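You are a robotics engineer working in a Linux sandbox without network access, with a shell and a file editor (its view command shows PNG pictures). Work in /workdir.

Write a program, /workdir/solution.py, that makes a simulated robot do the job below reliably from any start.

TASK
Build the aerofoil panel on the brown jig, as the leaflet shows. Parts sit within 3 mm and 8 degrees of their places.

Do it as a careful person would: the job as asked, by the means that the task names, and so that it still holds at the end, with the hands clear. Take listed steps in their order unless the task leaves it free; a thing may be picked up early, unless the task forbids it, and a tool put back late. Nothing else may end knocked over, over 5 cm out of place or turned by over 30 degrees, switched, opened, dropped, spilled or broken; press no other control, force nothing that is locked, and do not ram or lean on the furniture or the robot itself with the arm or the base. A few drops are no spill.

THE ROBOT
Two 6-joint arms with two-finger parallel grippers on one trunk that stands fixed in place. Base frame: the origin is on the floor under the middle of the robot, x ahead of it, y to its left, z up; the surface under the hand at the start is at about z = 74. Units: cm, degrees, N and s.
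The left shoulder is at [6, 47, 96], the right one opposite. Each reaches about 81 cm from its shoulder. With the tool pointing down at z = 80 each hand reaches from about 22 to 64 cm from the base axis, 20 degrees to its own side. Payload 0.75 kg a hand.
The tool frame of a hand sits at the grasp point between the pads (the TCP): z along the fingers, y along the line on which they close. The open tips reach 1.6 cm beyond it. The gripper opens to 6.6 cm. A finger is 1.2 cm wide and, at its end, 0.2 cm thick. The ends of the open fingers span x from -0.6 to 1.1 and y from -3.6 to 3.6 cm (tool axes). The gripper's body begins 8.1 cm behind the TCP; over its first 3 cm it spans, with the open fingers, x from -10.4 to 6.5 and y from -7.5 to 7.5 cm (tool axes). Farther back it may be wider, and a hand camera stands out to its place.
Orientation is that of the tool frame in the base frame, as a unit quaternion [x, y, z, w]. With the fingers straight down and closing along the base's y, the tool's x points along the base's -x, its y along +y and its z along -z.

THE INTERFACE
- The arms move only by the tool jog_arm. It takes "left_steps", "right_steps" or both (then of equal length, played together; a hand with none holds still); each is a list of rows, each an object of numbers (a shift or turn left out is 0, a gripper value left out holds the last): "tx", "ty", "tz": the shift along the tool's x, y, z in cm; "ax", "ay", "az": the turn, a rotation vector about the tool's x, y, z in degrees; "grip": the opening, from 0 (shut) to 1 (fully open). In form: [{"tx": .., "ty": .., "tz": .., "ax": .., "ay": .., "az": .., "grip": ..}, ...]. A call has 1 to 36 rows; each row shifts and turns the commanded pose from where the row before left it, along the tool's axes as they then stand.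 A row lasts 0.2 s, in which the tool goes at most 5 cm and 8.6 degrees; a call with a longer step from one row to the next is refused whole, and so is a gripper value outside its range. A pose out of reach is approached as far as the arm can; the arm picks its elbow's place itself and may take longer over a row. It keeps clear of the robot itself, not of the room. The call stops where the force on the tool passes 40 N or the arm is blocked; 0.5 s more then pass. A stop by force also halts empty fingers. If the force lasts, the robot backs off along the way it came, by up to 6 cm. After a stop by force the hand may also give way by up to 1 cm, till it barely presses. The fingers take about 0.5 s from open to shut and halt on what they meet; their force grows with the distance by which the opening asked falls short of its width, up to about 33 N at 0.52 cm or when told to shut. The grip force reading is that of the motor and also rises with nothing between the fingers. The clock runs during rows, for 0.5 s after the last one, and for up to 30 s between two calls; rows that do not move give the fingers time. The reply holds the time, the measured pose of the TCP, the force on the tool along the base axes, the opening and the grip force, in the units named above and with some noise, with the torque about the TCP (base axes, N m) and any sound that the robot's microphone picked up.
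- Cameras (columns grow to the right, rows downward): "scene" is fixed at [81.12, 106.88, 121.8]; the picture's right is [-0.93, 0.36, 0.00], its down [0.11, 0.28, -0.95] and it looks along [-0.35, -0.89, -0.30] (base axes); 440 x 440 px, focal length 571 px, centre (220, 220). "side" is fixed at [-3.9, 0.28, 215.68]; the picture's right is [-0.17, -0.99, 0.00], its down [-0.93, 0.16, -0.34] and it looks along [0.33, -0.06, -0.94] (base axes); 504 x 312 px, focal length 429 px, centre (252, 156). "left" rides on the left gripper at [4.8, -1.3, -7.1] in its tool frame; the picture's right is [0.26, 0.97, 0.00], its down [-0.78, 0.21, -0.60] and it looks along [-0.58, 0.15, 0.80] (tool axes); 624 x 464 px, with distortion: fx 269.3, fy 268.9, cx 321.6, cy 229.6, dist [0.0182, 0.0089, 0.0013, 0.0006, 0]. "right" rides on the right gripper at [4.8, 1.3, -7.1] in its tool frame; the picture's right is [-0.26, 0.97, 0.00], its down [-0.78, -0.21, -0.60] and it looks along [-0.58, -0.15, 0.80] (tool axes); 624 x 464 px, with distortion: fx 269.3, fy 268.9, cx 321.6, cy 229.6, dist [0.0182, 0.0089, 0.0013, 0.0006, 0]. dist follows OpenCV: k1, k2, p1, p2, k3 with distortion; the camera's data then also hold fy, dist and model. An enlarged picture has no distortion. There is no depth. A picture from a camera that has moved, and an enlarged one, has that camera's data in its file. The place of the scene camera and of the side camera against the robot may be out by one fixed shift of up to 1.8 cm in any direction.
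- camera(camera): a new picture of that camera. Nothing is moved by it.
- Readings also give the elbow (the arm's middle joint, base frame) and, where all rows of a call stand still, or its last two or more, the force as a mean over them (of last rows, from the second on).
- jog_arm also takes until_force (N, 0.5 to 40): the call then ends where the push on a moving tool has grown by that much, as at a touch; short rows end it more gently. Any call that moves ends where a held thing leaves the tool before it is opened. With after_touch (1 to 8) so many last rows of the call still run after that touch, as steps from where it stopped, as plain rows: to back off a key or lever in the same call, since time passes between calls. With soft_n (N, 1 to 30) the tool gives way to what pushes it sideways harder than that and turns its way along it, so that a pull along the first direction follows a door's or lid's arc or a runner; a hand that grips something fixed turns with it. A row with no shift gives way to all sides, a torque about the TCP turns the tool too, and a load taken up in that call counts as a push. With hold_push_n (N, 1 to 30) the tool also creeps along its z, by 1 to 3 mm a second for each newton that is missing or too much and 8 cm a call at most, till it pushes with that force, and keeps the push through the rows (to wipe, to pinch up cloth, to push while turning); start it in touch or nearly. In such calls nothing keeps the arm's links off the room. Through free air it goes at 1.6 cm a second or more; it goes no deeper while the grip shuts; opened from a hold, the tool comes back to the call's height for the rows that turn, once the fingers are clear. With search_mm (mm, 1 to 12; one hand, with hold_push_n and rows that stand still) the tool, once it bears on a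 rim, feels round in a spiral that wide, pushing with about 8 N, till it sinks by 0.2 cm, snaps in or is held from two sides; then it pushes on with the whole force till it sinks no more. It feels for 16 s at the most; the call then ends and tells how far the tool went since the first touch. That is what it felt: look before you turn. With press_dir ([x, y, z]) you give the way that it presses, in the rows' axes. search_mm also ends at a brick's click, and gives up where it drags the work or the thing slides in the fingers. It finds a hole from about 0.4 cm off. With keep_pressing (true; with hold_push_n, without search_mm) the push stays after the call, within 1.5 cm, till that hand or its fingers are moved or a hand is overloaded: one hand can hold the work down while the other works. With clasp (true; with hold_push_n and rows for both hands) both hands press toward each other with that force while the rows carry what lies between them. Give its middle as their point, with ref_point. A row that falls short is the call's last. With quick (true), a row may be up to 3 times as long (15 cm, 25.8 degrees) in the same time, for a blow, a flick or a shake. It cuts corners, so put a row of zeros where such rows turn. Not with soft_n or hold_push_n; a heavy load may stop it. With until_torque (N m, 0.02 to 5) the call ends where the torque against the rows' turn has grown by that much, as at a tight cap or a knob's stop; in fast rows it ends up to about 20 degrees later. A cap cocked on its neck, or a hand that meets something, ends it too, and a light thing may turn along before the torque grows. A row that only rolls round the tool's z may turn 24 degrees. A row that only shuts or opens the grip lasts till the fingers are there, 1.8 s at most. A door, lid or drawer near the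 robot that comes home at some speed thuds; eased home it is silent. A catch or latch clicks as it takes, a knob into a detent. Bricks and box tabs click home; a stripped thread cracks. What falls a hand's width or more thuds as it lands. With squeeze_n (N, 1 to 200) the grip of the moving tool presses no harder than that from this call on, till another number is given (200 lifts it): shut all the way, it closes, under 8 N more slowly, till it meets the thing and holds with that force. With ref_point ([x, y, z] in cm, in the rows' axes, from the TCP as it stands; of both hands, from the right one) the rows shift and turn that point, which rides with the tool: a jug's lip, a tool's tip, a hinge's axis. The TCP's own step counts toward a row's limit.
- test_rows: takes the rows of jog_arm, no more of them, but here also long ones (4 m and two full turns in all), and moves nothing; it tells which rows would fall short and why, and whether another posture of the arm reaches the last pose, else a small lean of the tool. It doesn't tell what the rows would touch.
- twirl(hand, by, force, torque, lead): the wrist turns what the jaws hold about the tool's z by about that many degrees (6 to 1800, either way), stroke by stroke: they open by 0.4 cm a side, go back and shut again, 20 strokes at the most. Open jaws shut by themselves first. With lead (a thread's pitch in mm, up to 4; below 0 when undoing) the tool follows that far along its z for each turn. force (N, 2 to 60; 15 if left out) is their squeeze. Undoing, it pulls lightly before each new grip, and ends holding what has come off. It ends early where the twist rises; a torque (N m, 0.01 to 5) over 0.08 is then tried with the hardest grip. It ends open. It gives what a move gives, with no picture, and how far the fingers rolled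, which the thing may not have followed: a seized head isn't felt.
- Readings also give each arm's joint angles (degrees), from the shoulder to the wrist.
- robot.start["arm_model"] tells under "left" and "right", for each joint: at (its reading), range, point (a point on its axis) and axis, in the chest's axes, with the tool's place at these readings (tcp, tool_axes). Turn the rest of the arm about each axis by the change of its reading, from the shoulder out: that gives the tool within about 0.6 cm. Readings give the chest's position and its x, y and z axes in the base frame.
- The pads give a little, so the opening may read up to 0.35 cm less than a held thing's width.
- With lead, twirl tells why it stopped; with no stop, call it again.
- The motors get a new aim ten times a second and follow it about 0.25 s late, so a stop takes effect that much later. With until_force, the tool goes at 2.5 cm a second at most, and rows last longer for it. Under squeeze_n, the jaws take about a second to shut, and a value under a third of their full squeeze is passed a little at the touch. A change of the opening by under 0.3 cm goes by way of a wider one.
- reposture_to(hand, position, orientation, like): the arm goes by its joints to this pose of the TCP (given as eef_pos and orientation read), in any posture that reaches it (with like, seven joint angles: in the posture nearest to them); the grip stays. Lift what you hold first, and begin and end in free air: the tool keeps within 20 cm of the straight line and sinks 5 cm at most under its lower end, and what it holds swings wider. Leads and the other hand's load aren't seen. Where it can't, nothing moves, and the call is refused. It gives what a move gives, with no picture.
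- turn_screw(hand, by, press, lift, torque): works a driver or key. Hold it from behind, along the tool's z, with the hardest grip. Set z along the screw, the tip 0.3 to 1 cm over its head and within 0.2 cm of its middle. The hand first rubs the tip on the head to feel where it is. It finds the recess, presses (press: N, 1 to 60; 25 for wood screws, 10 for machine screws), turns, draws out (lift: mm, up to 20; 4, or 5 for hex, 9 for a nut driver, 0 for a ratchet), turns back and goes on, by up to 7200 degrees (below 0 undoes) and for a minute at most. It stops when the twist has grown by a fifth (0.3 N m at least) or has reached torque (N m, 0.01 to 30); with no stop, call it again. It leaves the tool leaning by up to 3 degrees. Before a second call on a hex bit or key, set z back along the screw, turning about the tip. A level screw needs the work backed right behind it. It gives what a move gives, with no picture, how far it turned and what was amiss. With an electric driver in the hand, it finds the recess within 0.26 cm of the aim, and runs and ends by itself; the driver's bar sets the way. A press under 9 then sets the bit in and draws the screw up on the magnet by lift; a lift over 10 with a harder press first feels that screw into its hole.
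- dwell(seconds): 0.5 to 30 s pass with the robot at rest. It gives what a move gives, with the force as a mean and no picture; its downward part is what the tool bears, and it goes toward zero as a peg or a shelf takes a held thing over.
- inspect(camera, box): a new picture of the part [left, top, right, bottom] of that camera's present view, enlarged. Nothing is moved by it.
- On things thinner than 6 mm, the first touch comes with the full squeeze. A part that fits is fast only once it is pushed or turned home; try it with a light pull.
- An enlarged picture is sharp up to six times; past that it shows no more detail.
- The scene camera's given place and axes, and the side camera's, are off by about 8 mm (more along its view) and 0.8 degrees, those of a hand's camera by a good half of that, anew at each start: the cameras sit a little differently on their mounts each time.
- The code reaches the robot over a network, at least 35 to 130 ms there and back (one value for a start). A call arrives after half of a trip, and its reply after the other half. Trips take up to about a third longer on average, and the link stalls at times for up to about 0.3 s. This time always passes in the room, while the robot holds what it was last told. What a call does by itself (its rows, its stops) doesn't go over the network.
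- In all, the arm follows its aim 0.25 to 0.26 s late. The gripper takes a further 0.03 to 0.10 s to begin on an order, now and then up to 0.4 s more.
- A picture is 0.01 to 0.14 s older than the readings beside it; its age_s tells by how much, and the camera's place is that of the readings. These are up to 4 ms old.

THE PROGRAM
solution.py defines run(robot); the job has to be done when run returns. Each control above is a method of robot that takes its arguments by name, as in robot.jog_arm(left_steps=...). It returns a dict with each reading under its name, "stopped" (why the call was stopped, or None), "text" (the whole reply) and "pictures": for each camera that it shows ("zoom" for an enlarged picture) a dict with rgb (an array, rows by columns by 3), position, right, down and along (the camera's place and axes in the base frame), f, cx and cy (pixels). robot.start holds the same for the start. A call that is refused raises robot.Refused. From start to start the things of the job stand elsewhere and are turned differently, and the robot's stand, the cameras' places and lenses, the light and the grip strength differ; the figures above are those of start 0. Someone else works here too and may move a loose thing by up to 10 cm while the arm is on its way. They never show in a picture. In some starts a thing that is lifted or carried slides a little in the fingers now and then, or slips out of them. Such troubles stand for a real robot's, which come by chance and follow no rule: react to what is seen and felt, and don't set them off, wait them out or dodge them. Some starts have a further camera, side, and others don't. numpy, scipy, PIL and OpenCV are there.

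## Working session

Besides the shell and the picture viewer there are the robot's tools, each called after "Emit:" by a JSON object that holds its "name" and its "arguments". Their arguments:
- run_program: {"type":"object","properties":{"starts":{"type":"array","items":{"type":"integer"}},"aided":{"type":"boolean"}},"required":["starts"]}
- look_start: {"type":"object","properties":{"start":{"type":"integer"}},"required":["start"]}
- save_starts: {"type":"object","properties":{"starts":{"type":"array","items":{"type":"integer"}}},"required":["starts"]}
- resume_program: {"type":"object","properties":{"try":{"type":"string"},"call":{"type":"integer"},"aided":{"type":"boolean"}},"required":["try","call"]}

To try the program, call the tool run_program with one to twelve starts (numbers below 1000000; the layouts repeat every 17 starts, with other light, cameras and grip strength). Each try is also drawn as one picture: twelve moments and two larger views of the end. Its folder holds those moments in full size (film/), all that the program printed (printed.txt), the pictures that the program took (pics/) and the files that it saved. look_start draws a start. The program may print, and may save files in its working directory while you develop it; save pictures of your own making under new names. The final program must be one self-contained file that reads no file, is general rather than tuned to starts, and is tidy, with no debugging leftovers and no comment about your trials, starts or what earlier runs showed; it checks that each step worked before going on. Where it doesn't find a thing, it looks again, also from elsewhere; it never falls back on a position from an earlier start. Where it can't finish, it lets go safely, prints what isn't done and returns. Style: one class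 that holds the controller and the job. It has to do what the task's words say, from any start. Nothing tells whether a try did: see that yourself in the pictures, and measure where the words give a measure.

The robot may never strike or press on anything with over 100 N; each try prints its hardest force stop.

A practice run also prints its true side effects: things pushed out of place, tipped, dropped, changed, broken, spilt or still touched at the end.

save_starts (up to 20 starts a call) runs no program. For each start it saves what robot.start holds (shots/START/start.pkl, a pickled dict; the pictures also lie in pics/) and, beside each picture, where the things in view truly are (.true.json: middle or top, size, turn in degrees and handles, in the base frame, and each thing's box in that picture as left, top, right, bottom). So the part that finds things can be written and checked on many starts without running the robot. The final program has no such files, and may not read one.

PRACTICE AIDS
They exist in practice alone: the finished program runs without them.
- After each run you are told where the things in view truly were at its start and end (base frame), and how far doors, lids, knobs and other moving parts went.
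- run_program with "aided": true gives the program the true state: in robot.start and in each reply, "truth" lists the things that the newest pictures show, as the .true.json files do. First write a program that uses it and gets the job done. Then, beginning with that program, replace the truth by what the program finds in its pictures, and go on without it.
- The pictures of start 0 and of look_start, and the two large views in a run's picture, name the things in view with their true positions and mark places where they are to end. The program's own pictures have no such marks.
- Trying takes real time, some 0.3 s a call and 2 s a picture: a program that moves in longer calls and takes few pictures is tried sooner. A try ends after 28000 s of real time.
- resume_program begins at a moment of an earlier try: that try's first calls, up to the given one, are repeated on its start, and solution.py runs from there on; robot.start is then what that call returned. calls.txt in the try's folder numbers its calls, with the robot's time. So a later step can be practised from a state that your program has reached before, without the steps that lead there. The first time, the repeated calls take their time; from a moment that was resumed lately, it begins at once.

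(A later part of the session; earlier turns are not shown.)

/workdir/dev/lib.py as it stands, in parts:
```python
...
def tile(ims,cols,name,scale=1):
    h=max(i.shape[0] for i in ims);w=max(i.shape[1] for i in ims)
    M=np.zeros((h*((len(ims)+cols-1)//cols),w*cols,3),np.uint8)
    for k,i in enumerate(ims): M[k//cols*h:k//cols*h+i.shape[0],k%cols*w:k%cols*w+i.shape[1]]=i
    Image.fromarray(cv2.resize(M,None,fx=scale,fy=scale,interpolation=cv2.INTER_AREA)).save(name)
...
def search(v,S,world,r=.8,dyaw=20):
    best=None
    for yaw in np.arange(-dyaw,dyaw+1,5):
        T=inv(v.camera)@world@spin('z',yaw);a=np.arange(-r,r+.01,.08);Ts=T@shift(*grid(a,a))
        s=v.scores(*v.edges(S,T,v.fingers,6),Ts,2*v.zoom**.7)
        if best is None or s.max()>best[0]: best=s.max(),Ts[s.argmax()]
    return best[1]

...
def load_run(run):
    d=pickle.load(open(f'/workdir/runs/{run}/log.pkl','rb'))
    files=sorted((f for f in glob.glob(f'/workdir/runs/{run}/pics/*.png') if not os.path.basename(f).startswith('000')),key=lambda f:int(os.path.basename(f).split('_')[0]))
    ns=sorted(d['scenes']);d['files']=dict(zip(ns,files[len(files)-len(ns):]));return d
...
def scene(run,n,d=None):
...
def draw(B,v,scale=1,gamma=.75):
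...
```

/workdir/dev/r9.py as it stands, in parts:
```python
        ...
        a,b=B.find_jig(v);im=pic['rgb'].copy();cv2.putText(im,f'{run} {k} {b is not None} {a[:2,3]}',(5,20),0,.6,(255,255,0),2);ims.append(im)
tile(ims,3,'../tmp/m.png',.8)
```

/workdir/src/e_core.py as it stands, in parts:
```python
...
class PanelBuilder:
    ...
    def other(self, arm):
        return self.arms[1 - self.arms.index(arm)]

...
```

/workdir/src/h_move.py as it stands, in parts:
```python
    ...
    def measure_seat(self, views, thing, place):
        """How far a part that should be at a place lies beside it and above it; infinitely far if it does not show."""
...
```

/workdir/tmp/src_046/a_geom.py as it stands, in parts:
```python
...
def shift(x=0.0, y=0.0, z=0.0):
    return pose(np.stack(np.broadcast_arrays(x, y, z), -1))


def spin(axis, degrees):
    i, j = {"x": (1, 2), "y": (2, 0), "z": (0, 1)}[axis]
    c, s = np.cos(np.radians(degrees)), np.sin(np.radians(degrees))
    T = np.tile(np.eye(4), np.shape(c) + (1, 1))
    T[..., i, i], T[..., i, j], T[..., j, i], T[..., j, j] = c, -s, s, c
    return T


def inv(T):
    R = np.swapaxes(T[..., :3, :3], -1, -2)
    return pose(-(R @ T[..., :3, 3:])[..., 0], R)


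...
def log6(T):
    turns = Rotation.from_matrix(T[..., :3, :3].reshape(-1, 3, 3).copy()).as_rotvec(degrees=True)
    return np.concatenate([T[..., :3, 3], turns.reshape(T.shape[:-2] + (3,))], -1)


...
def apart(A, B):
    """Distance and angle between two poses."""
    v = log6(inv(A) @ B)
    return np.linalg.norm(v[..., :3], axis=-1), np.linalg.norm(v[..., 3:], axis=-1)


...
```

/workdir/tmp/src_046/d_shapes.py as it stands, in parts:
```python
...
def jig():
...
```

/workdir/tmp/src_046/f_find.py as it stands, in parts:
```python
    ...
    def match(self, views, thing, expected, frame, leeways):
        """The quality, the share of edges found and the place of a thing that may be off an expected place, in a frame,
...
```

```bash
cd /workdir; python dev/fin.py 057; sed -n '/=== 18/,/=== 19/p' runs/057_start423/trace.txt | cut -c1-150 | head -150
```

```text
 901  === 18 carbon tube 0.0
 901  PICK right tip[-.0 -4.6 -.4] z[.0 .0 -1.0] cam[-.0 1.0 .0]
 904   track r ok [1.00 .94] [.03 -.07 .03][-.2 .0 -.1] @ [-17.13 -.08 -.25][.1 .0 .1]
 904   again 1.68 [.03 -.07 .03 -.24 .01 -.05]
 905   steady 0 [.06 -.10 .13] [-.4 .2 -.3]
 910   steady 4 [.02 -.02 .11] [.0 .1 -.2]
 911   grip r 0 -> 0.67 29.7
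 913   track r ok [1.00 .92] [-.02 -.00 -.02][.0 .2 -.1] @ [-17.14 -.17 4.63][.3 .5 .2]
 913  INSERT right 
 917   track l ok [.97 .92] [.12 .00 .01][.0 -2.0 .0] @ [3.45 -.14 6.15][-2.3 -29.8 -.4]
 920   track l ok [.85 .74] [1.54 .06 -.55][-.0 -2.3 -.1] @ [2.38 1.52 3.86][-.1 -30.1 -.2]
 920  HAND_OVER right tip[.0 13.8 -.2] z[-.0 -.3 -1.0] cam[-.0 1.0 -.3]
 923   track r ok [.99 .89] [-.08 .05 .25][.1 -1.2 -.3] @ [-13.96 8.42 20.34][8.7 -33.5 3.8]
 925   track l ok [.88 .75] [-1.41 -.08 .77][.1 1.0 .4] @ [-13.67 6.99 19.57][9.8 -33.4 3.7]
 925  INSERT right 
 929   track l ok [.98 .83] [.13 -.05 .37][-.1 1.6 .3] @ [3.48 -.12 5.93][1.3 -30.1 -.1]
 932   track l ok [.95 .86] [.20 -.04 .31][-.1 1.6 .3] @ [2.68 .51 4.05][.5 -30.0 .5]
 936   steady 4 [-.04 .20 -.15] [-.1 -.4 .4]
 938   track l ok [.76 .59] [.09 -.01 .15][-.0 -1.4 .1] @ [2.92 .16 3.09][-2.9 -30.3 -.2]
 946   steady 8 [-.04 .01 -.31] [.2 .3 -.0]
 951   lower [-.15 .02 .93 s-0.2] [.12 .20 .94 s0.2] [-.03 .13 .57 s0.2] [-.06 .11 .34 s0.5] [.01 .12 .31 s0.8]
 953   track l ok [.80 .59] [.18 .04 -.14][.0 -6.2 -.3] @ [2.95 .11 1.51][-4.7 -30.0 -.8]
 953   misfit [.63 1.42]
 954   rub 0.3 [.00 .05 .01]
 954   lower 
 956   track l ok [.76 .57] [.16 .04 -.18][.0 -6.4 -.3] @ [2.95 .12 1.51][-5.0 -29.6 -.9]
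 956   misfit [.65 1.49]
 957   rub 0.5 [.05 -.14 -.09]
 957   lower 
 959   track l ok [.75 .58] [.11 -.00 .01][-.0 -4.2 .0] @ [3.00 -.06 1.38][-3.0 -29.9 -.5]
 959   misfit [.47 .82]
 962   track l ok [.94 .82] [.08 -.06 .28][-.1 -1.2 .3] @ [3.01 .00 3.50][-.0 -29.9 .0]
 962   steady 0 [.09 .00 .23] [-.1 .1 .0]
 964   track l ok [.93 .87] [.09 -.05 .24][-.1 -1.0 .3] @ [3.00 .03 3.60][.1 -29.9 .1]
 971   steady 7 [-.03 .05 -.06] [.3 .3 -.1]
 977   lower [.07 -.06 1.38 s-0.0] [-.05 -.03 .89 s-0.1] [.04 .13 .59 s-0.0] [.08 .15 .48 s0.3] [-.03 .09 .19 s0.5] [.06 .07 .18 s0.7]
 979   track l ok [.81 .58] [.12 .02 -.18][.0 -5.9 -.3] @ [2.99 .04 1.43][-4.7 -30.1 -.8]
 979   misfit [.66 1.33]
 980   rub 0.3 [.00 -.05 -.01]
 980   lower 
 982   track l ok [.69 .54] [.09 .03 -.21][.0 -7.1 -.2] @ [3.03 -.04 1.35][-6.0 -30.0 -1.2]
 982   misfit [.90 1.61]
 983   rub 0.5 [.03 -.26 -.02]
 983   lower 
 985   track l ok [.81 .55] [-.04 .04 -.11][.1 2.4 -.2] @ [2.93 -.39 1.57][-4.0 -29.7 -.6]
 985   misfit [.65 1.28]
 988   track l ok [.79 .59] [.01 -.03 .10][-.1 3.0 .1] @ [3.01 -.27 3.53][-3.3 -30.1 -.9]
 989   steady 1 [.05 .13 .25] [-.3 -.1 -.1]
 991   track l ok [.76 .55] [-.01 -.03 .18][-.0 3.0 -.1] @ [3.11 .03 3.39][-.4 -30.2 .1]
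 995   steady 4 [-.01 .06 .03] [.0 -.0 -.0]
1001   lower [-.03 .00 1.31 s-0.2] [-.07 .04 .77 s-0.3] [.01 .07 .69 s0.0] [-.00 .07 .33 s0.1] [.03 .15 .35 s0.5] [.06 .16 .32 s0.9]
1003   track l ok [.76 .59] [.08 .01 .06][.1 -.8 -.2] @ [2.98 .25 1.45][-3.4 -30.2 -.6]
1003   misfit [.53 1.00]
1004   rub 0.3 [-.03 -.01 -.02]
1004   lower 
1006   track l ok [.77 .60] [.03 .00 .09][.0 -1.0 -.0] @ [2.99 .28 1.38][-3.5 -30.3 -.7]
1006   misfit [.58 .95]
1007   rub 0.5 [.06 -.12 -.06]
1007   lower 
1009   track l ok [.77 .60] [.00 .00 .02][.0 -.6 -.1] @ [3.00 .09 1.40][-3.6 -29.8 -.6]
1009   misfit [.53 .99]
1010  RECOVER Failed('the carbon tube does not go in')
1012  track r ok [.99 .92] [.02 -.02 .07][-.1 4.5 .3] @ [2.53 .22 8.47][1.9 -29.1 -.0]
1012  INSERT right 
1016   track l ok [.97 .90] [.06 -.04 .24][-.2 3.6 .2] @ [3.33 .07 6.10][-.8 -30.2 .1]
1019   track l ok [.94 .88] [.11 -.03 .17][-.1 3.8 .3] @ [2.81 .01 3.76][.0 -29.8 .3]
1020   steady 1 [-.03 -.05 .13] [.1 -.1 .0]
1022   track l ok [.96 .86] [.13 -.01 .06][-.1 4.3 .4] @ [2.84 -.03 3.50][.6 -30.1 .1]
1024   steady 2 [.05 .00 -.16] [-.1 -.2 .2]
1030   lower [-.02 .18 1.44 s0.2] [-.18 .21 .99 s0.1] [.01 .14 .70 s0.2] [-.07 .06 .31 s0.2] [-.04 .07 .30 s0.6] [-.03 .07 .29 s0.9]
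1032   track l ok [.76 .59] [-.00 .01 -.03][.0 1.1 -.0] @ [2.98 -.07 1.45][-3.2 -30.0 -.6]
1032   misfit [.47 .94]
1033   rub 0.3 [.03 .07 -.09]
1033   lower 
1035   track l ok [.76 .58] [-.03 .00 -.05][.0 1.4 -.1] @ [3.00 -.03 1.41][-2.8 -30.2 -.5]
1035   misfit [.43 .80]
1036   rub 0.5 [.09 -.07 -.17]
1036   lower 
1038   track l ok [.80 .60] [-.08 -.01 -.15][-.0 1.2 -.1] @ [3.03 -.16 1.31][-2.9 -30.2 -.6]
1038   misfit [.53 .73]
1041   track l ok [.95 .87] [-.01 -.04 -.08][-.1 4.9 .1] @ [2.79 .02 3.68][.6 -30.0 -.3]
1043   steady 2 [.03 -.06 -.01] [-.4 -.1 .1]
1045   track l ok [.96 .90] [.03 -.03 -.13][-.1 5.0 .2] @ [2.96 -.04 3.28][-.2 -30.1 .2]
1046   steady 1 [-.01 .00 -.19] [-.1 .1 .1]
1051   lower [.06 .08 1.45 s0.2] [.03 .09 1.06 s0.3] [.03 -.04 .73 s0.3] [-.04 -.15 .22 s0.3] [.03 -.01 .25 s0.6]
1053   track l ok [.72 .58] [-.12 .01 -.31][.1 2.4 -.2] @ [2.98 -.23 1.44][-3.1 -29.9 -.6]
1053   misfit [.51 .89]
1054   rub 0.3 [.01 -.05 -.04]
1055   lower [-.04 -.07 .38 s1.0]
1057   track l ok [.79 .61] [-.03 -.01 -.18][.0 .8 -.3] @ [3.02 .02 1.37][-2.3 -29.9 -.4]
1057   misfit [.38 .61]
1058   rub 0.5 [.08 .26 -.18]
1058   lower 
1060   track l ok [.86 .81] [-.12 -.02 -.22][-.0 2.4 -.1] @ [3.01 .22 1.36][-.1 -30.7 .1]
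1060   misfit [.24 .03]
1062   grip r 1.3 -> 1.26 0.3
1064   grip r 6.6 -> 6.59 0.1
1066   misfit [.42 .44]
1066   track l ok [.97 .83] [.03 .36 -.07][-.3 .0 -.2] @ [2.96 .36 1.31][-.3 .0 -.2]
1066   misfit [.37 .03]
1066   PRESS carbon tube
1068   grip r 0 -> 0.0 22.9
1073   steady 1 [-.08 .10 -.09] [.1 .1 .2]
1077   lower [-.04 -.08 .57 s-0.0] [.06 -.04 .35 s0.2] [.15 .03 .36 s0.5] [.15 .03 .35 s0.9]
1083   RELOOK carbon tube
1088   misfit [.37 .03]
1088   track r ok [.98 .88] [-.01 .23 .01][.2 -.1 .2] @ [2.92 .23 1.39][.2 -.1 .2]
1088   misfit [.23 .07]
1088   PRESS carbon tube
1089   grip l 0 -> 0.0 21.5
1093   steady 1 [.09 -.04 .11] [-.1 -.3 .0]
1097   lower [.02 .06 .75 s-0.1] [-.10 .13 .39 s0.0] [.20 -.12 .42 s0.5] [.20 -.17 .38 s1.0]
1101   RELOOK carbon tube
1107   misfit [.23 .07]
1107   track r ok [.98 .90] [.04 .20 -.06][-.3 -.0 -.2] @ [2.97 .20 1.32][-.3 -.0 -.2]
1107   misfit [.23 .03]
1107   PRESS carbon tube
1109   grip r 0 -> 0.0 23.7
1114   steady 2 [-.04 .03 -.26] [-.1 .1 .4]
1118   lower [-.11 .07 .33 s-0.1] [.08 .11 .32 s0.3] [.12 .09 .29 s0.6] [.13 .10 .27 s0.9]
1124   RELOOK carbon tube
1129   misfit [.23 .03]
1129   track r ok [.97 .88] [-.04 .11 .02][.4 -.1 .3] @ [2.89 .11 1.40][.4 -.1 .3]
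1129   misfit [.17 .15]
1129  === 19 pitot block 0.0
```

View /workdir/tmp/m.png

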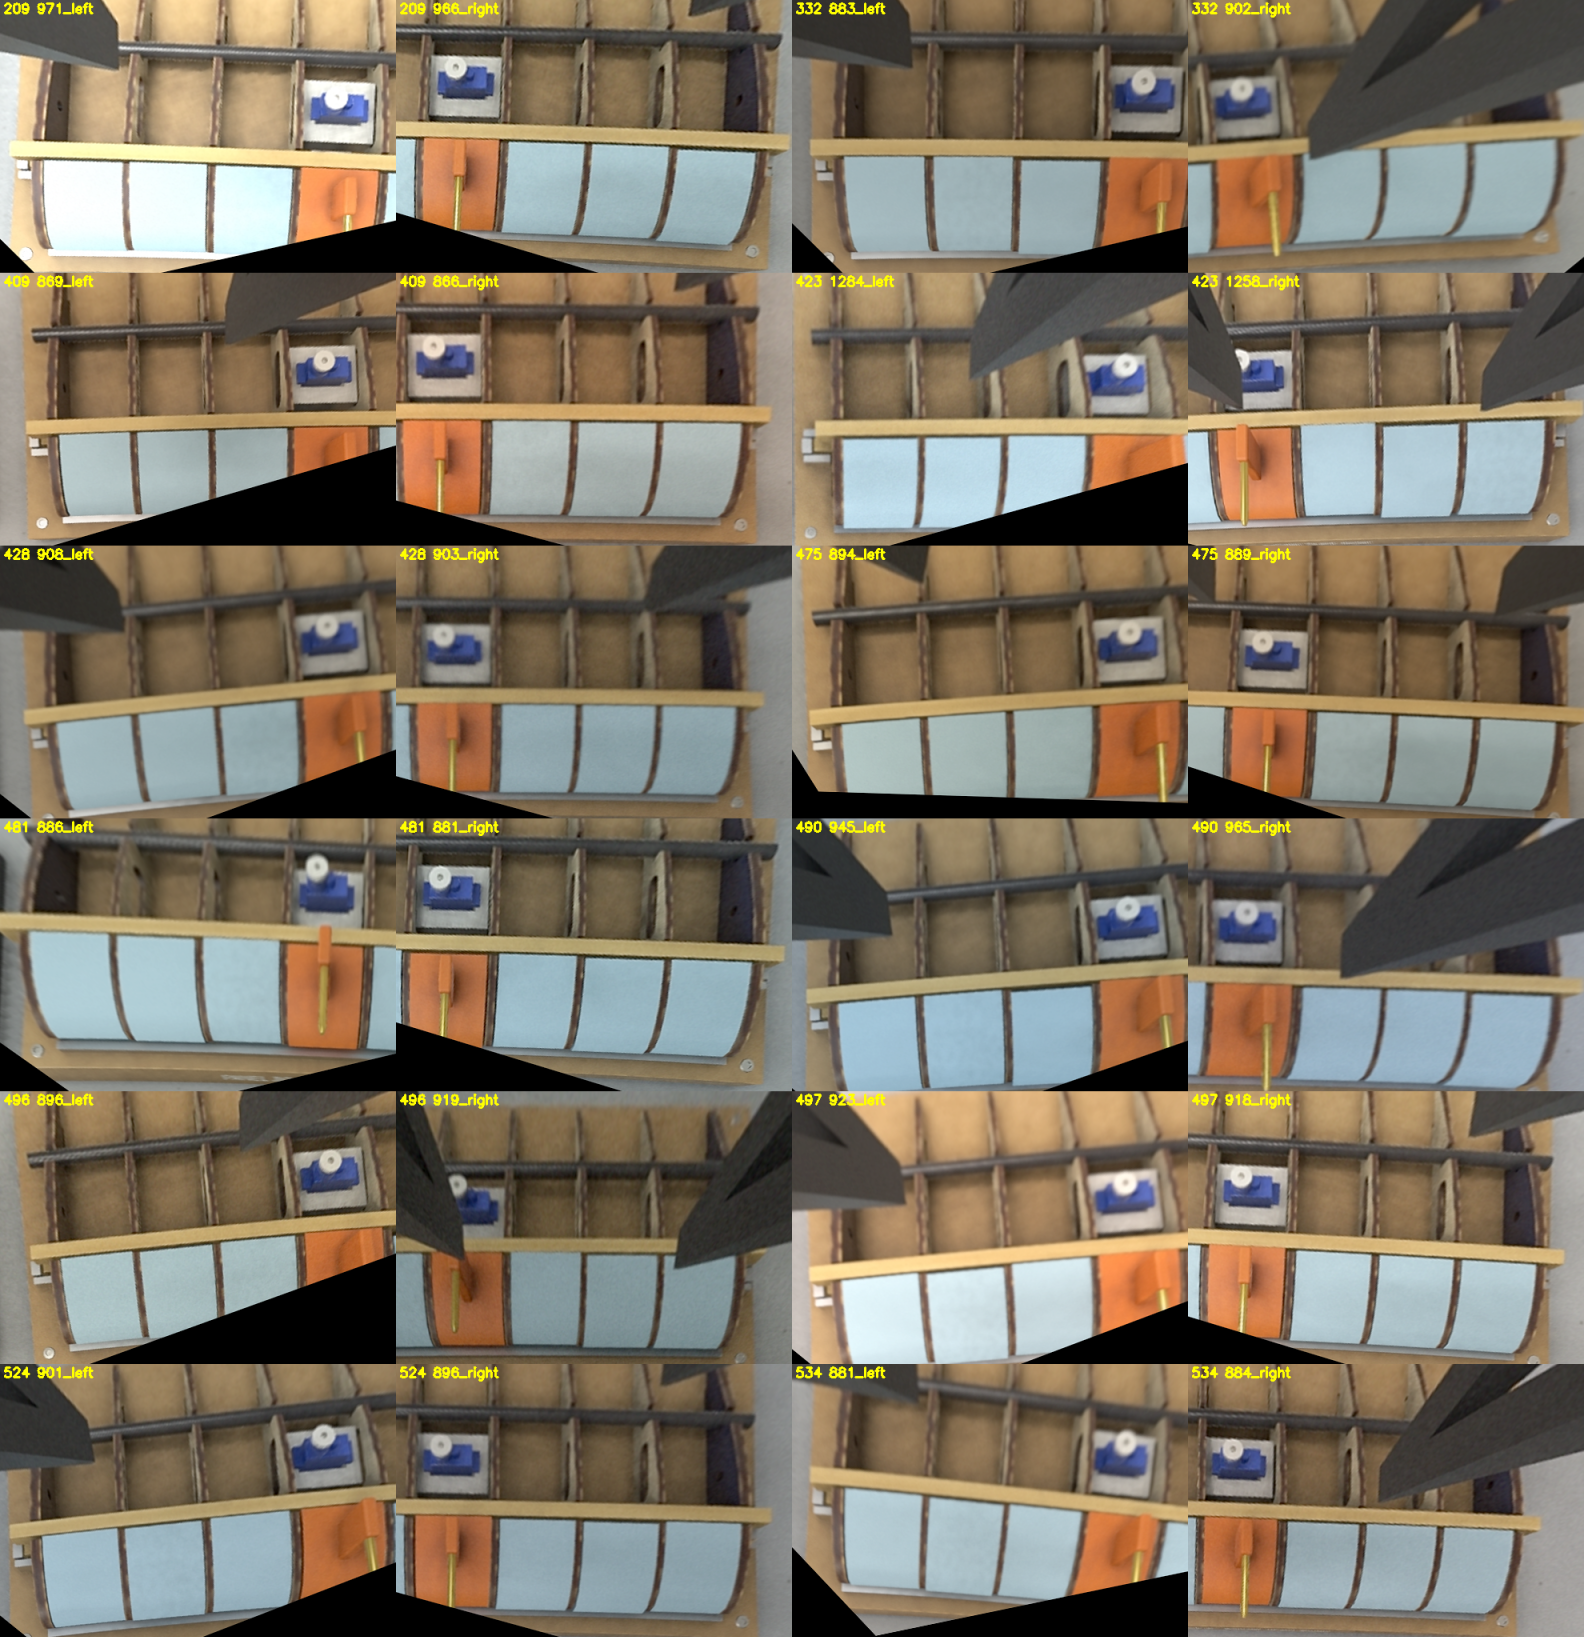

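```bash
cd /workdir; grep -n "def track" -A 48 src/f_find.py; grep -n "def climb" -A 16 src/f_find.py; cd dev; cat > r12.py <<'E'
from lib import *
run='057_start423';d=load_run(run);ns=[n for n in sorted(d['scenes']) if 935<n<966];print(ns)
ims=[]
for n in ns[:8]:
    B,v=scene(run,n,d);im=draw(B,v);cv2.putText(im,str(n),(5,20),0,.7,(255,255,0),2);ims.append(im)
tile(ims,3,'../tmp/m.png')
E
python r12.py
```

```text
42:    def track(self, views, thing, frame, leeways, guesses=()):
43-        """Finds a thing near its known place or else near other guesses; a long part also along its length.
44-
45-        Tells how clearly it shows, from 0 if not at all up to 2."""
46-        quality, share, place = self.match(views, thing, thing.place, frame, leeways)
47-        for guess in guesses if quality < 0.8 else ():
48-            other = self.match(views, thing, guess, frame, leeways)
49-            if other[0] + other[1] > quality + share + 0.1:
50-                quality, share, place = other
51-        if thing.kind.long and share > 0.3:
52-            by, gain = self.lengthwise(views, thing, place)
53-            if gain > 0.5 and abs(by) > 1:
54-                other = self.match(views, thing, place @ shift(y=by), frame, leeways[:1])
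55-                if other[0] + 0.1 * (gain - min(abs(by) / 5, 1)) > quality:
56-                    quality, share, place = other
57-        if share < 0.5:
58-            return 0.0
59-        thing.place = place
60-        return quality + share
61-
62-    def lengthwise(self, views, thing, place):
63-        """The shift along a long part that lays it where its edges show, and over how many more cm they then do."""
64-        stretched, votes = Shape().add(thing.shape, np.diag([1, 2, 1, 1])), np.zeros(177)
65-        for view in views:
66-            seen_at = inv(view.camera) @ place
67-            points, normals, _ = view.edges(stretched, seen_at, self.screens(view, thing), 2)
68-            if len(points):
69-                pixels, further = (view.pixel(carry(seen_at, points + [0, y, 0])) for y in (0, 0.4))
70-                offsets, strengths = view.steps_across(pixels, normals, 2)
71-                shown = np.clip(((abs(offsets) < 1.3) * strengths).max(1) / 0.03 - 1.5, -1, 1)
72-                bins = np.round(points[:, 1] / 0.4).astype(int) + 88
73-                say = np.minimum(np.linalg.norm(further - pixels, axis=1) / 3.2, 1) ** 3      # little if seen end on
74-                counts = np.maximum(np.bincount(bins, minlength=177), 1)
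75-                votes += 0.4 * np.bincount(bins, say * shown, 177) / counts
76-        shifts = 0.4 * np.arange(-44, 45)
77-        gains = np.convolve(votes, np.ones(89), "valid") - 0.15 * abs(shifts)
78-        return shifts[gains.argmax()], gains.max() - gains[44]
79-
80-    def match(self, views, thing, expected, frame, leeways):
81-        """The quality, the share of edges found and the place of a thing that may be off an expected place, in a frame,
82-        by the first leeway, or, less likely, by a later one."""
83-        frame = inv(expected) @ frame
84-        sights = [(view, inv(view.camera), self.screens(view, thing)) for view in views]
85-        outlines = [view.edges(thing.shape, to_camera @ expected, screens, 5) for view, to_camera, screens in sights]
86-        if min(len(outline[0]) for outline in outlines) < 6:
87-            return 0.0, 0.0, expected
88-
89-        def cost(places, sigmas):
90-            return 0.004 * ((log6(inv(expected @ frame) @ places @ frame) / sigmas) ** 2).sum(-1)
32:    def climb(self, score, places, steps, rounds=8, frame=np.eye(4)):
33-        """The best pose that ever shorter random steps, in a frame of its own, reach from guesses, and its score."""
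34-        for k in range(rounds):
35-            places = places[np.argsort(-score(places))[:20]]
36-            moves = self.random.normal(size=(30 * len(places), 6)) * steps * 0.7 ** k
37-            moves *= self.random.random(moves.shape) < 0.6
38-            places = np.r_[places, np.repeat(places, 30, 0) @ frame @ exp6(moves) @ inv(frame)]
39-        scores = score(places)
40-        return places[scores.argmax()], scores.max()
41-
42-    def track(self, views, thing, frame, leeways, guesses=()):
43-        """Finds a thing near its known place or else near other guesses; a long part also along its length.
44-
45-        Tells how clearly it shows, from 0 if not at all up to 2."""
46-        quality, share, place = self.match(views, thing, thing.place, frame, leeways)
47-        for guess in guesses if quality < 0.8 else ():
48-            other = self.match(views, thing, guess, frame, leeways)
[937, 938, 952, 953, 955, 956, 958, 959, 961, 962, 963, 964]
```

View /workdir/tmp/m.png

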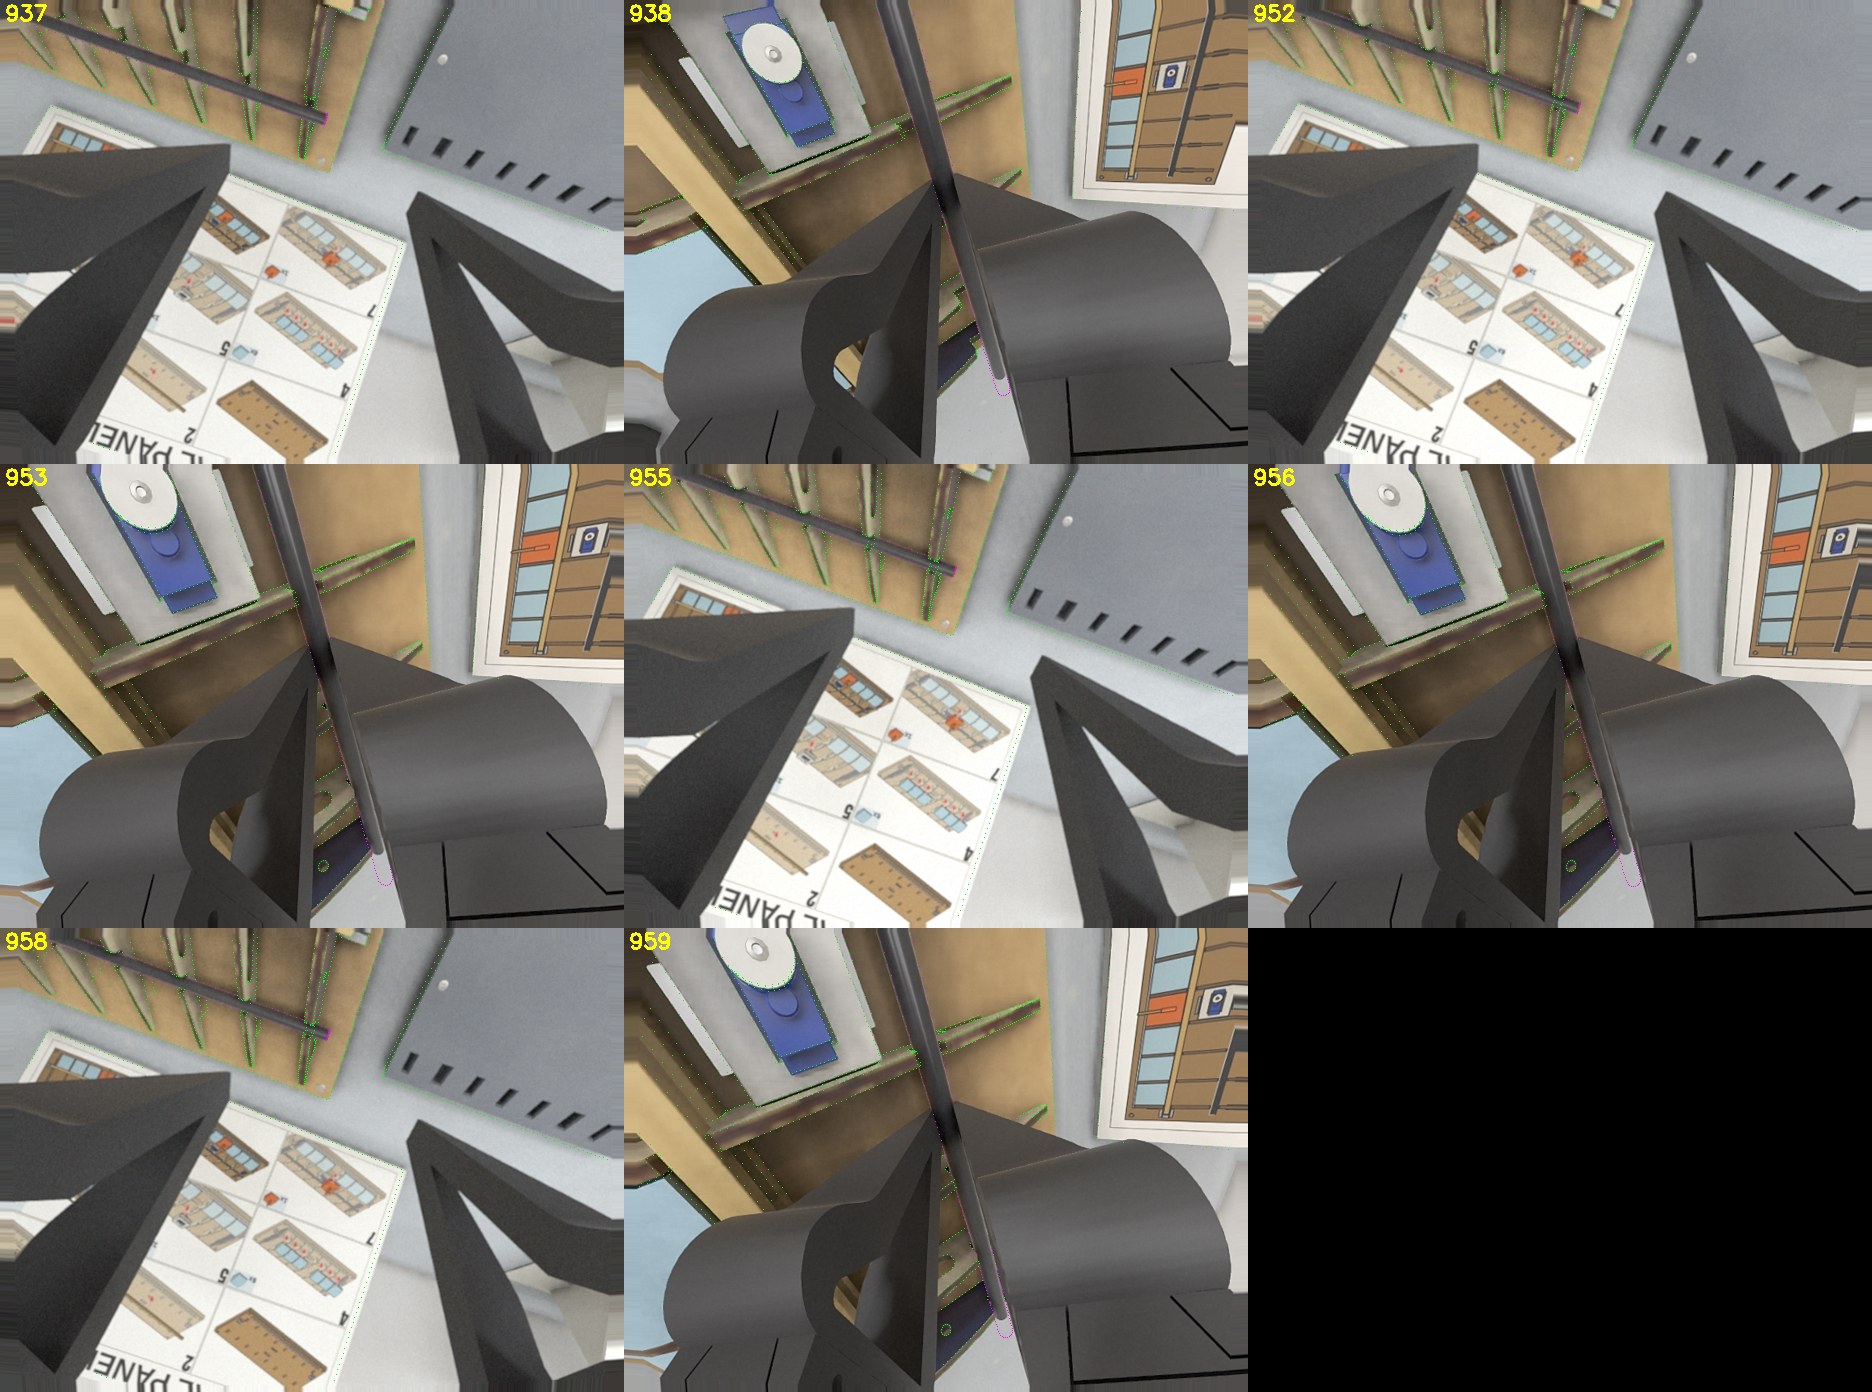

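```bash
cd /workdir; sed -n 89,112p src/f_find.py; cd dev; cat > r13.py <<'E'
from lib import *
run='057_start423';d=load_run(run)
for a,b in ((937,938),(952,953),(955,956),(958,959),(978,979),(981,982),(1002,1003),(1031,1032),(1052,1053),(1059,1060)):
    _,v1=scene(run,a,d);B,v2=scene(run,b,d);arm=B.right;t=arm.held
    v1.arm=B.left
    fr=arm.body.place@shift(.24,0,1.2);L=[0.25,0.04,0.25,0.7,4,0.7],[0.7,0.04,0.7,0.7,13,0.7]
    goal=B.jig.place@shift(2.93,0,1.38)@spin('y',-30);o=[]
    for g in (t.place,goal):
        q,s,p=B.match([v1,v2],t,g,fr,L);o.append(f'{q:.2f} {s:.2f} {log6(inv(goal)@p)}')
    print(b,*o,sep=' | ')
E
python r13.py
```

```text
        def cost(places, sigmas):
            return 0.004 * ((log6(inv(expected @ frame) @ places @ frame) / sigmas) ** 2).sum(-1)

        def score(places, sigmas):
            return np.mean([view.scores(outline, inv(view.camera) @ places, 1.5)
                            for view, outline in zip(views, outlines)], 0) - cost(places, sigmas)

        def fitted(start, sigmas, handicap):
            place, spread, fits = expected, adjoint(frame) @ doubt(*sigmas) @ adjoint(frame).T, []
            for view, to_camera, screens in sights:
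                fits.append(view.fit(thing.shape, to_camera @ place, spread, screens, (4, 3, 2), to_camera @ start))
                place = start = view.camera @ fits[-1].place
                spread = fits[-1].spread
            quality = np.mean([fit.quality for fit in fits]) - cost(place, sigmas) - handicap
            return quality, np.mean([fit.share for fit in fits]), place

        results = [fitted(expected, leeways[0], 0)]
        for k, sigmas in enumerate(np.array(leeways)):
            guesses = expected @ frame @ exp6(self.random.normal(size=(1500 + 3000 * k, 6)) * sigmas * 1.3) @ inv(frame)
            scores = score(guesses, sigmas)
            for _ in range(1 + 3 * k):
                off_best = log6(inv(guesses[scores.argmax()] @ frame) @ guesses @ frame)
                close = np.linalg.norm(off_best / leeways[0] * (sigmas > leeways[0]), axis=1) < 1.5
                steps = np.array(leeways[0]) / 2
938 | 0.78 0.91 [ 0.83  1.55  1.59 -1.72 -0.33  0.54] | 0.50 0.49 [-0.03  1.5   0.17  0.51  0.14 -0.01]
953 | 0.56 0.67 [ 0.09  0.01 -0.09 -5.78 -0.03  0.42] | 0.66 0.86 [ 0.02  1.41 -0.23 -2.91 -0.02  0.05]
956 | 0.56 0.75 [ 0.1   0.03  0.22 -5.25  0.37  0.45] | 0.66 0.88 [ 0.02  1.43 -0.25 -2.89 -0.02  0.07]
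959 | 0.57 0.74 [ 0.07 -0.07 -0.05 -3.52  0.14  0.28] | 0.75 0.88 [ 0.03  1.44 -0.39 -3.47 -0.    0.22]
979 | 0.57 0.69 [ 0.09 -0.06 -0.15 -6.09 -0.08  0.47] | 0.64 0.85 [ 0.    0.02 -0.38 -3.02  0.    0.  ]
982 | 0.54 0.78 [ 0.1  -0.13  0.26 -4.51  0.03  0.48] | 0.75 0.87 [ 0.03  1.47 -0.34 -3.31  0.    0.22]
1003 | 0.58 0.77 [ 0.08  0.24  0.09 -3.14 -0.19  0.28] | 0.82 0.96 [ 0.01  0.27 -0.2  -0.58 -0.02 -0.07]
1032 | 0.55 0.71 [ 0.08 -0.04  0.07 -3.48  0.03  0.28] | 0.82 0.96 [ 0.   -0.05 -0.27 -0.64 -0.02 -0.07]
1053 | 0.58 0.69 [ 0.08 -0.1   0.05 -3.57  0.1   0.29] | 0.82 0.94 [ 0.01 -0.11 -0.21 -0.67 -0.01 -0.05]
1060 | 0.75 0.86 [ 0.06  1.45 -0.06 -2.05 -0.69  0.19] | 0.84 0.94 [ 0.01  0.19 -0.23 -0.66 -0.   -0.05]
```

```bash
cd /workdir/dev; sed -n 112,122p ../src/f_find.py; cat > r13.py <<'E'
from lib import *
run='057_start423';d=load_run(run);ims=[]
for a,b in ((952,953),(1002,1003)):
    _,v1=scene(run,a,d);B,v2=scene(run,b,d);arm=B.right;t=arm.held
    v1.arm=B.left
    fr=arm.body.place@shift(.24,0,1.2);L=[0.25,0.04,0.25,0.7,4,0.7],[0.7,0.04,0.7,0.7,13,0.7]
    goal=B.jig.place@shift(2.93,0,1.38)@spin('y',-30);o=[]
    q,s,p=B.match([v1,v2],t,goal,fr,L[:1]);print(f'{q:.2f} {s:.2f} {log6(inv(goal)@p)}')
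    t.place=goal
    ims+=[draw(B,v1,2)[:400,:800],draw(B,v2,2)[400:900,400:1200]]
tile(ims,2,'../tmp/m.png')
E
python r13.py
```

```text
                steps = np.array(leeways[0]) / 2
                start, _ = self.climb(lambda places: score(places, sigmas), guesses[close], steps, 2, frame)
                results.append(fitted(start, sigmas, 0.02 + 0.04 * k))
                scores[close] = -np.inf
        return max(results, key=lambda result: result[0])

    @staticmethod
    def contrast(views, masks, inside, outside, known=None):
        """A score for poses: how much more of the masks lies under some points than under others, where known."""
        images = [np.dstack([cv2.GaussianBlur((mask & (seen > 0)).astype(np.float32), (0, 0), 1.0), seen > 0])
                  for mask, seen in zip(masks, known or [view.free for view in views])]
0.62 0.81 [ 0.    0.13 -0.29 -2.11 -0.   -0.06]
0.82 0.96 [ 0.01  0.27 -0.2  -0.58 -0.02 -0.07]
```

View /workdir/tmp/m.png

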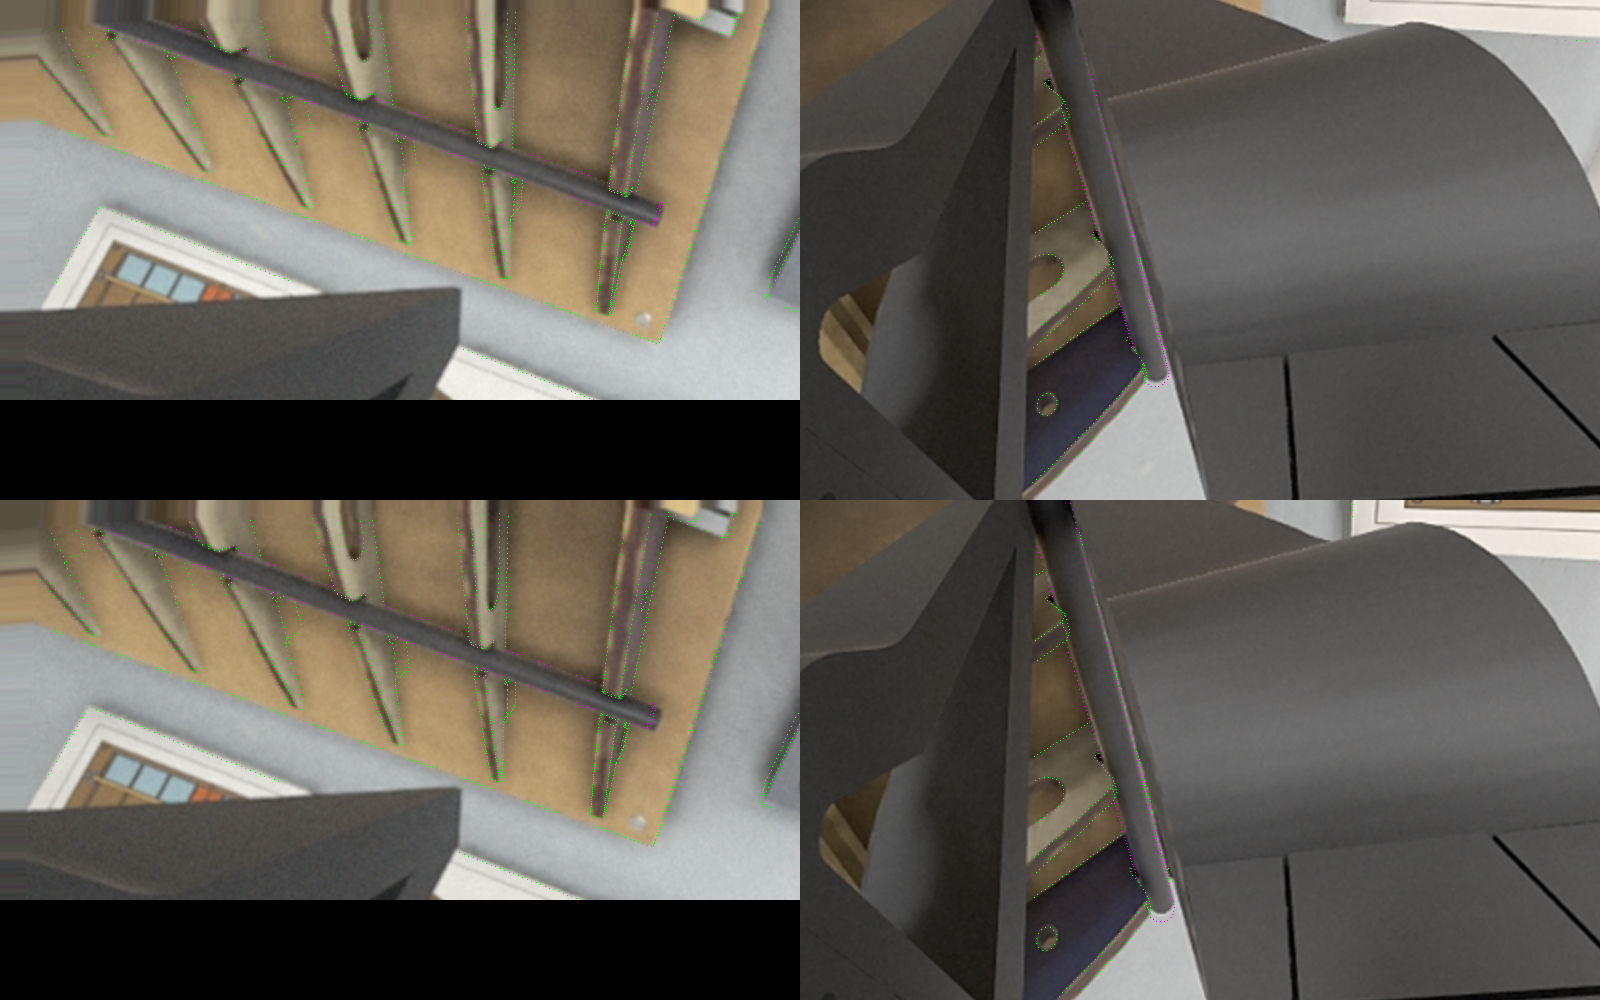

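```bash
cd /workdir/dev; grep -n "carbon tube\|spruce spar" -A4 ../src/d_kinds.py | head -30; cat > r14.py <<'E'
from lib import *
import re
for r in sorted(sum((glob.glob(f'/workdir/runs/{a}_start*') for a in sys.argv[1:]),[])):
    run=os.path.basename(r)
    try: L=open(r+'/trace.txt').read().split('\n');d=load_run(run)
    except Exception as e: continue
    step=None
    for i,l in enumerate(L):
        m=re.search(r'=== (\d+)',l)
        if m: step=int(m.group(1))
        if step in (0,17,18) and 'misfit' in l and 'track' in L[i-1] and 'lower' in L[i-2]:
            n=int(l.split()[0]);be,ov=map(float,re.search(r'misfit \[(\S+) (\S+)\]',l).groups())
            took='grip' in L[i+1]
            if took: continue
            _,v1=scene(run,n-1,d);B,v2=scene(run,n,d);arm=v2.arm;t=arm.held;v1.arm=B.other(arm)
            if t is None: continue
            seat=B.jig.place@B.steps[step].place
            goal=min(seat@t.kind.turns,key=lambda T:apart(T,t.place)[1])
            res=B.measure_seat([v1,v2],t,goal)
            print(run,step,n,L[i-1].split('ok')[1][:11],f'{be:.2f} {ov:.2f} -> {res[0]:.2f} {res[1]:.2f}',flush=True)
E
(python r14.py 057 047 > ../tmp/a.txt &  python r14.py 056 043 > ../tmp/b.txt; wait); cat ../tmp/a.txt ../tmp/b.txt
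```

```text
62:        Kind("spruce spar", spar(), lambda warm, red, bright: (warm > 0.32) & (red < 0.4), bar_grasps(-0.28), bar_spots,
63-             [end @ spin("y", roll) for end in ends for roll in (0, 90, 180, 270)][1:]),
64:        Kind("carbon tube", tube(), lambda warm, red, bright: (bright < -0.55) & (abs(warm) < 0.25),
65-             bar_grasps(-0.35), bar_spots,
66-             [end @ spin("y", roll) for end in ends for roll in (0, -30, -15, 15, 30)][1:]),
67-        Kind("plywood rib", rib(0.2, [(-5.89, 1.16, 0.58, 0), (-0.23, 1.13, 0.51, 1.22)]),
68-             lambda warm, red, bright: (warm > 0.15) & (warm < 0.46), rib_grasps(0.4), rib_spots),
--
113:    return ([Seat("spruce spar", shift(-3.28, 0, 0.4), 0.7)]
114-            + [Seat("end rib" if abs(y) > 16 else "plywood rib", shift(y=y), 1.1) for y in STATIONS]
115-            + [Seat("foam block", shift(-6, y), 2.6) for y in np.delete(bays, 3)]
116-            + [Seat("tray", shift(-0.2), 2.5), Seat("servo", shift(-0.2), 1.55),
117:               Seat("spruce spar", shift(-3.21, 0, 2.2), 0.8), Seat("carbon tube", shift(2.93, 0, 1.38), 1.0),
118-               Seat("pitot block", shift(-6), 2.6)])
047_start330 17 775  [.99 .91]  0.09 0.95 -> 0.08 0.77
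047_start330 17 778  [1.00 .92] 0.09 0.91 -> 0.06 0.90
047_start330 17 781  [1.00 .94] 0.08 0.78 -> 0.05 0.65
047_start333 17 752  [.95 .86]  0.20 0.78 -> 0.19 0.63
047_start333 17 755  [.96 .86]  0.20 0.75 -> 0.15 0.71
047_start333 17 758  [.98 .86]  0.21 0.93 -> 0.16 0.89
047_start336 17 753  [.98 .88]  0.20 0.89 -> 0.13 0.89
047_start336 17 760  [.95 .88]  0.63 0.26 -> 0.21 0.30
047_start336 17 763  [.96 .88]  0.64 0.13 -> 0.14 0.10
047_start336 17 781  [.97 .88]  0.65 0.07 -> 0.04 0.02
047_start337 17 768  [.91 .80]  0.22 0.79 -> 0.15 0.77
047_start337 17 771  [.86 .73]  0.24 0.96 -> 0.18 0.95
047_start338 18 907  [.97 .86]  0.31 0.27 -> 0.14 0.02
047_start338 18 910  [.97 .87]  0.38 0.36 -> 0.17 0.02
047_start338 18 913  [.97 .85]  0.35 0.29 -> 0.25 0.14
047_start338 18 929  [.98 .92]  0.41 0.81 -> 0.41 0.75
047_start340 0 85  [.78 .74]  0.34 0.73 -> 1.27 0.70
047_start340 0 88  [.79 .74]  0.40 0.73 -> 0.48 0.43
047_start341 0 112  [.79 .75]  0.13 0.92 -> 0.16 1.22
047_start341 0 115  [.78 .73]  0.28 0.76 -> 0.30 0.80
047_start341 0 118  [.78 .76]  0.23 0.75 -> 0.29 0.54
057_start209 17 807  [.97 .88]  0.28 0.85 -> 0.28 0.85
057_start423 17 871  [.92 .82]  0.23 0.88 -> 0.23 0.87
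057_start423 17 874  [.94 .84]  0.33 1.06 -> 0.34 1.06
057_start423 17 877  [.87 .75]  0.27 1.32 -> 0.39 0.94
057_start423 18 953  [.80 .59]  0.63 1.42 -> 0.19 0.01
057_start423 18 956  [.76 .57]  0.65 1.49 -> 0.20 0.03
057_start423 18 959  [.75 .58]  0.47 0.82 -> 0.02 0.02
057_start423 18 979  [.81 .58]  0.66 1.33 -> 0.13 -0.01
057_start423 18 982  [.69 .54]  0.90 1.61 -> 0.08 0.04
057_start423 18 985  [.81 .55]  0.65 1.28 -> 0.17 0.10
057_start423 18 1003  [.76 .59]  0.53 1.00 -> 0.31 0.00
057_start423 18 1006  [.77 .60]  0.58 0.95 -> 0.35 -0.01
057_start423 18 1009  [.77 .60]  0.53 0.99 -> 0.18 0.00
057_start423 18 1032  [.76 .59]  0.47 0.94 -> 0.04 -0.03
057_start423 18 1035  [.76 .58]  0.43 0.80 -> 0.07 0.03
057_start423 18 1038  [.80 .60]  0.53 0.73 -> 0.10 -0.03
057_start423 18 1053  [.72 .58]  0.51 0.89 -> 0.08 0.01
057_start423 18 1057  [.79 .61]  0.38 0.61 -> 0.07 0.04
057_start490 17 752  [.95 .84]  0.22 0.77 -> 0.22 0.78
057_start490 17 755  [.94 .84]  0.26 0.74 -> 0.26 0.75
057_start496 17 748  [.89 .80]  0.22 0.91 -> 0.22 0.92
057_start496 17 751  [.86 .80]  0.18 0.95 -> 0.17 0.95
057_start497 17 723  [.91 .80]  0.31 0.89 -> 0.32 0.86
057_start497 18 767  [.91 .82]  0.15 0.70 -> 0.20 0.02
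043_start121 17 892  [.98 .89]  0.12 0.91 -> 0.08 0.89
043_start121 18 941  [.94 .86]  0.51 0.38 -> 0.14 0.01
043_start121 18 945  [.99 .87]  0.38 0.31 -> 0.13 0.07
043_start121 18 948  [1.00 .94] 0.37 0.30 -> 0.27 -0.08
043_start122 17 772  [.98 .92]  0.23 0.92 -> 0.21 0.65
043_start123 17 763  [.92 .83]  0.36 1.18 -> 0.28 1.18
043_start123 17 766  [.88 .69]  0.30 0.84 -> 0.27 0.75
043_start123 17 783  [.91 .84]  0.21 0.73 -> 0.12 0.75
043_start123 17 786  [.89 .82]  0.27 0.67 -> 0.23 0.70
043_start123 17 789  [.86 .80]  0.33 0.77 -> 0.31 0.64
043_start124 17 801  [.94 .83]  0.21 0.77 -> 0.15 0.77
043_start124 17 804  [.93 .83]  0.18 0.80 -> 0.11 0.78
043_start125 17 740  [.97 .83]  0.27 0.72 -> 0.21 0.73
043_start125 17 743  [.97 .86]  0.28 0.99 -> 0.24 0.82
043_start126 17 768  [.95 .86]  0.18 0.72 -> 0.11 0.68
043_start126 17 771  [.98 .90]  0.16 0.94 -> 0.14 0.89
043_start129 0 85  [.83 .80]  0.17 0.68 -> 0.11 0.19
043_start129 0 88  [.80 .77]  0.18 0.62 -> 0.25 0.24
043_start130 17 783  [.92 .84]  0.18 0.73 -> 0.13 0.74
043_start130 17 786  [.93 .82]  0.25 0.72 -> 0.21 0.73
043_start130 17 789  [.92 .85]  0.33 0.74 -> 0.33 0.73
043_start131 0 96  [.87 .84]  0.06 0.49 -> 0.18 -0.05
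043_start209 17 834  [.97 .86]  0.10 0.76 -> 0.16 0.75
056_start339 0 91  [.95 .90]  0.10 0.48 -> 0.11 0.48
056_start450 17 789  [.94 .84]  0.37 0.86 -> 0.38 0.85
056_start521 17 745  [.95 .85]  0.59 0.01 -> 0.10 0.01
056_start521 17 748  [.95 .85]  0.60 0.05 -> 0.19 0.04
056_start523 17 763  [.96 .88]  0.18 0.83 -> 0.19 0.82
056_start523 17 766  [.95 .82]  0.33 0.95 -> 0.32 0.94
```

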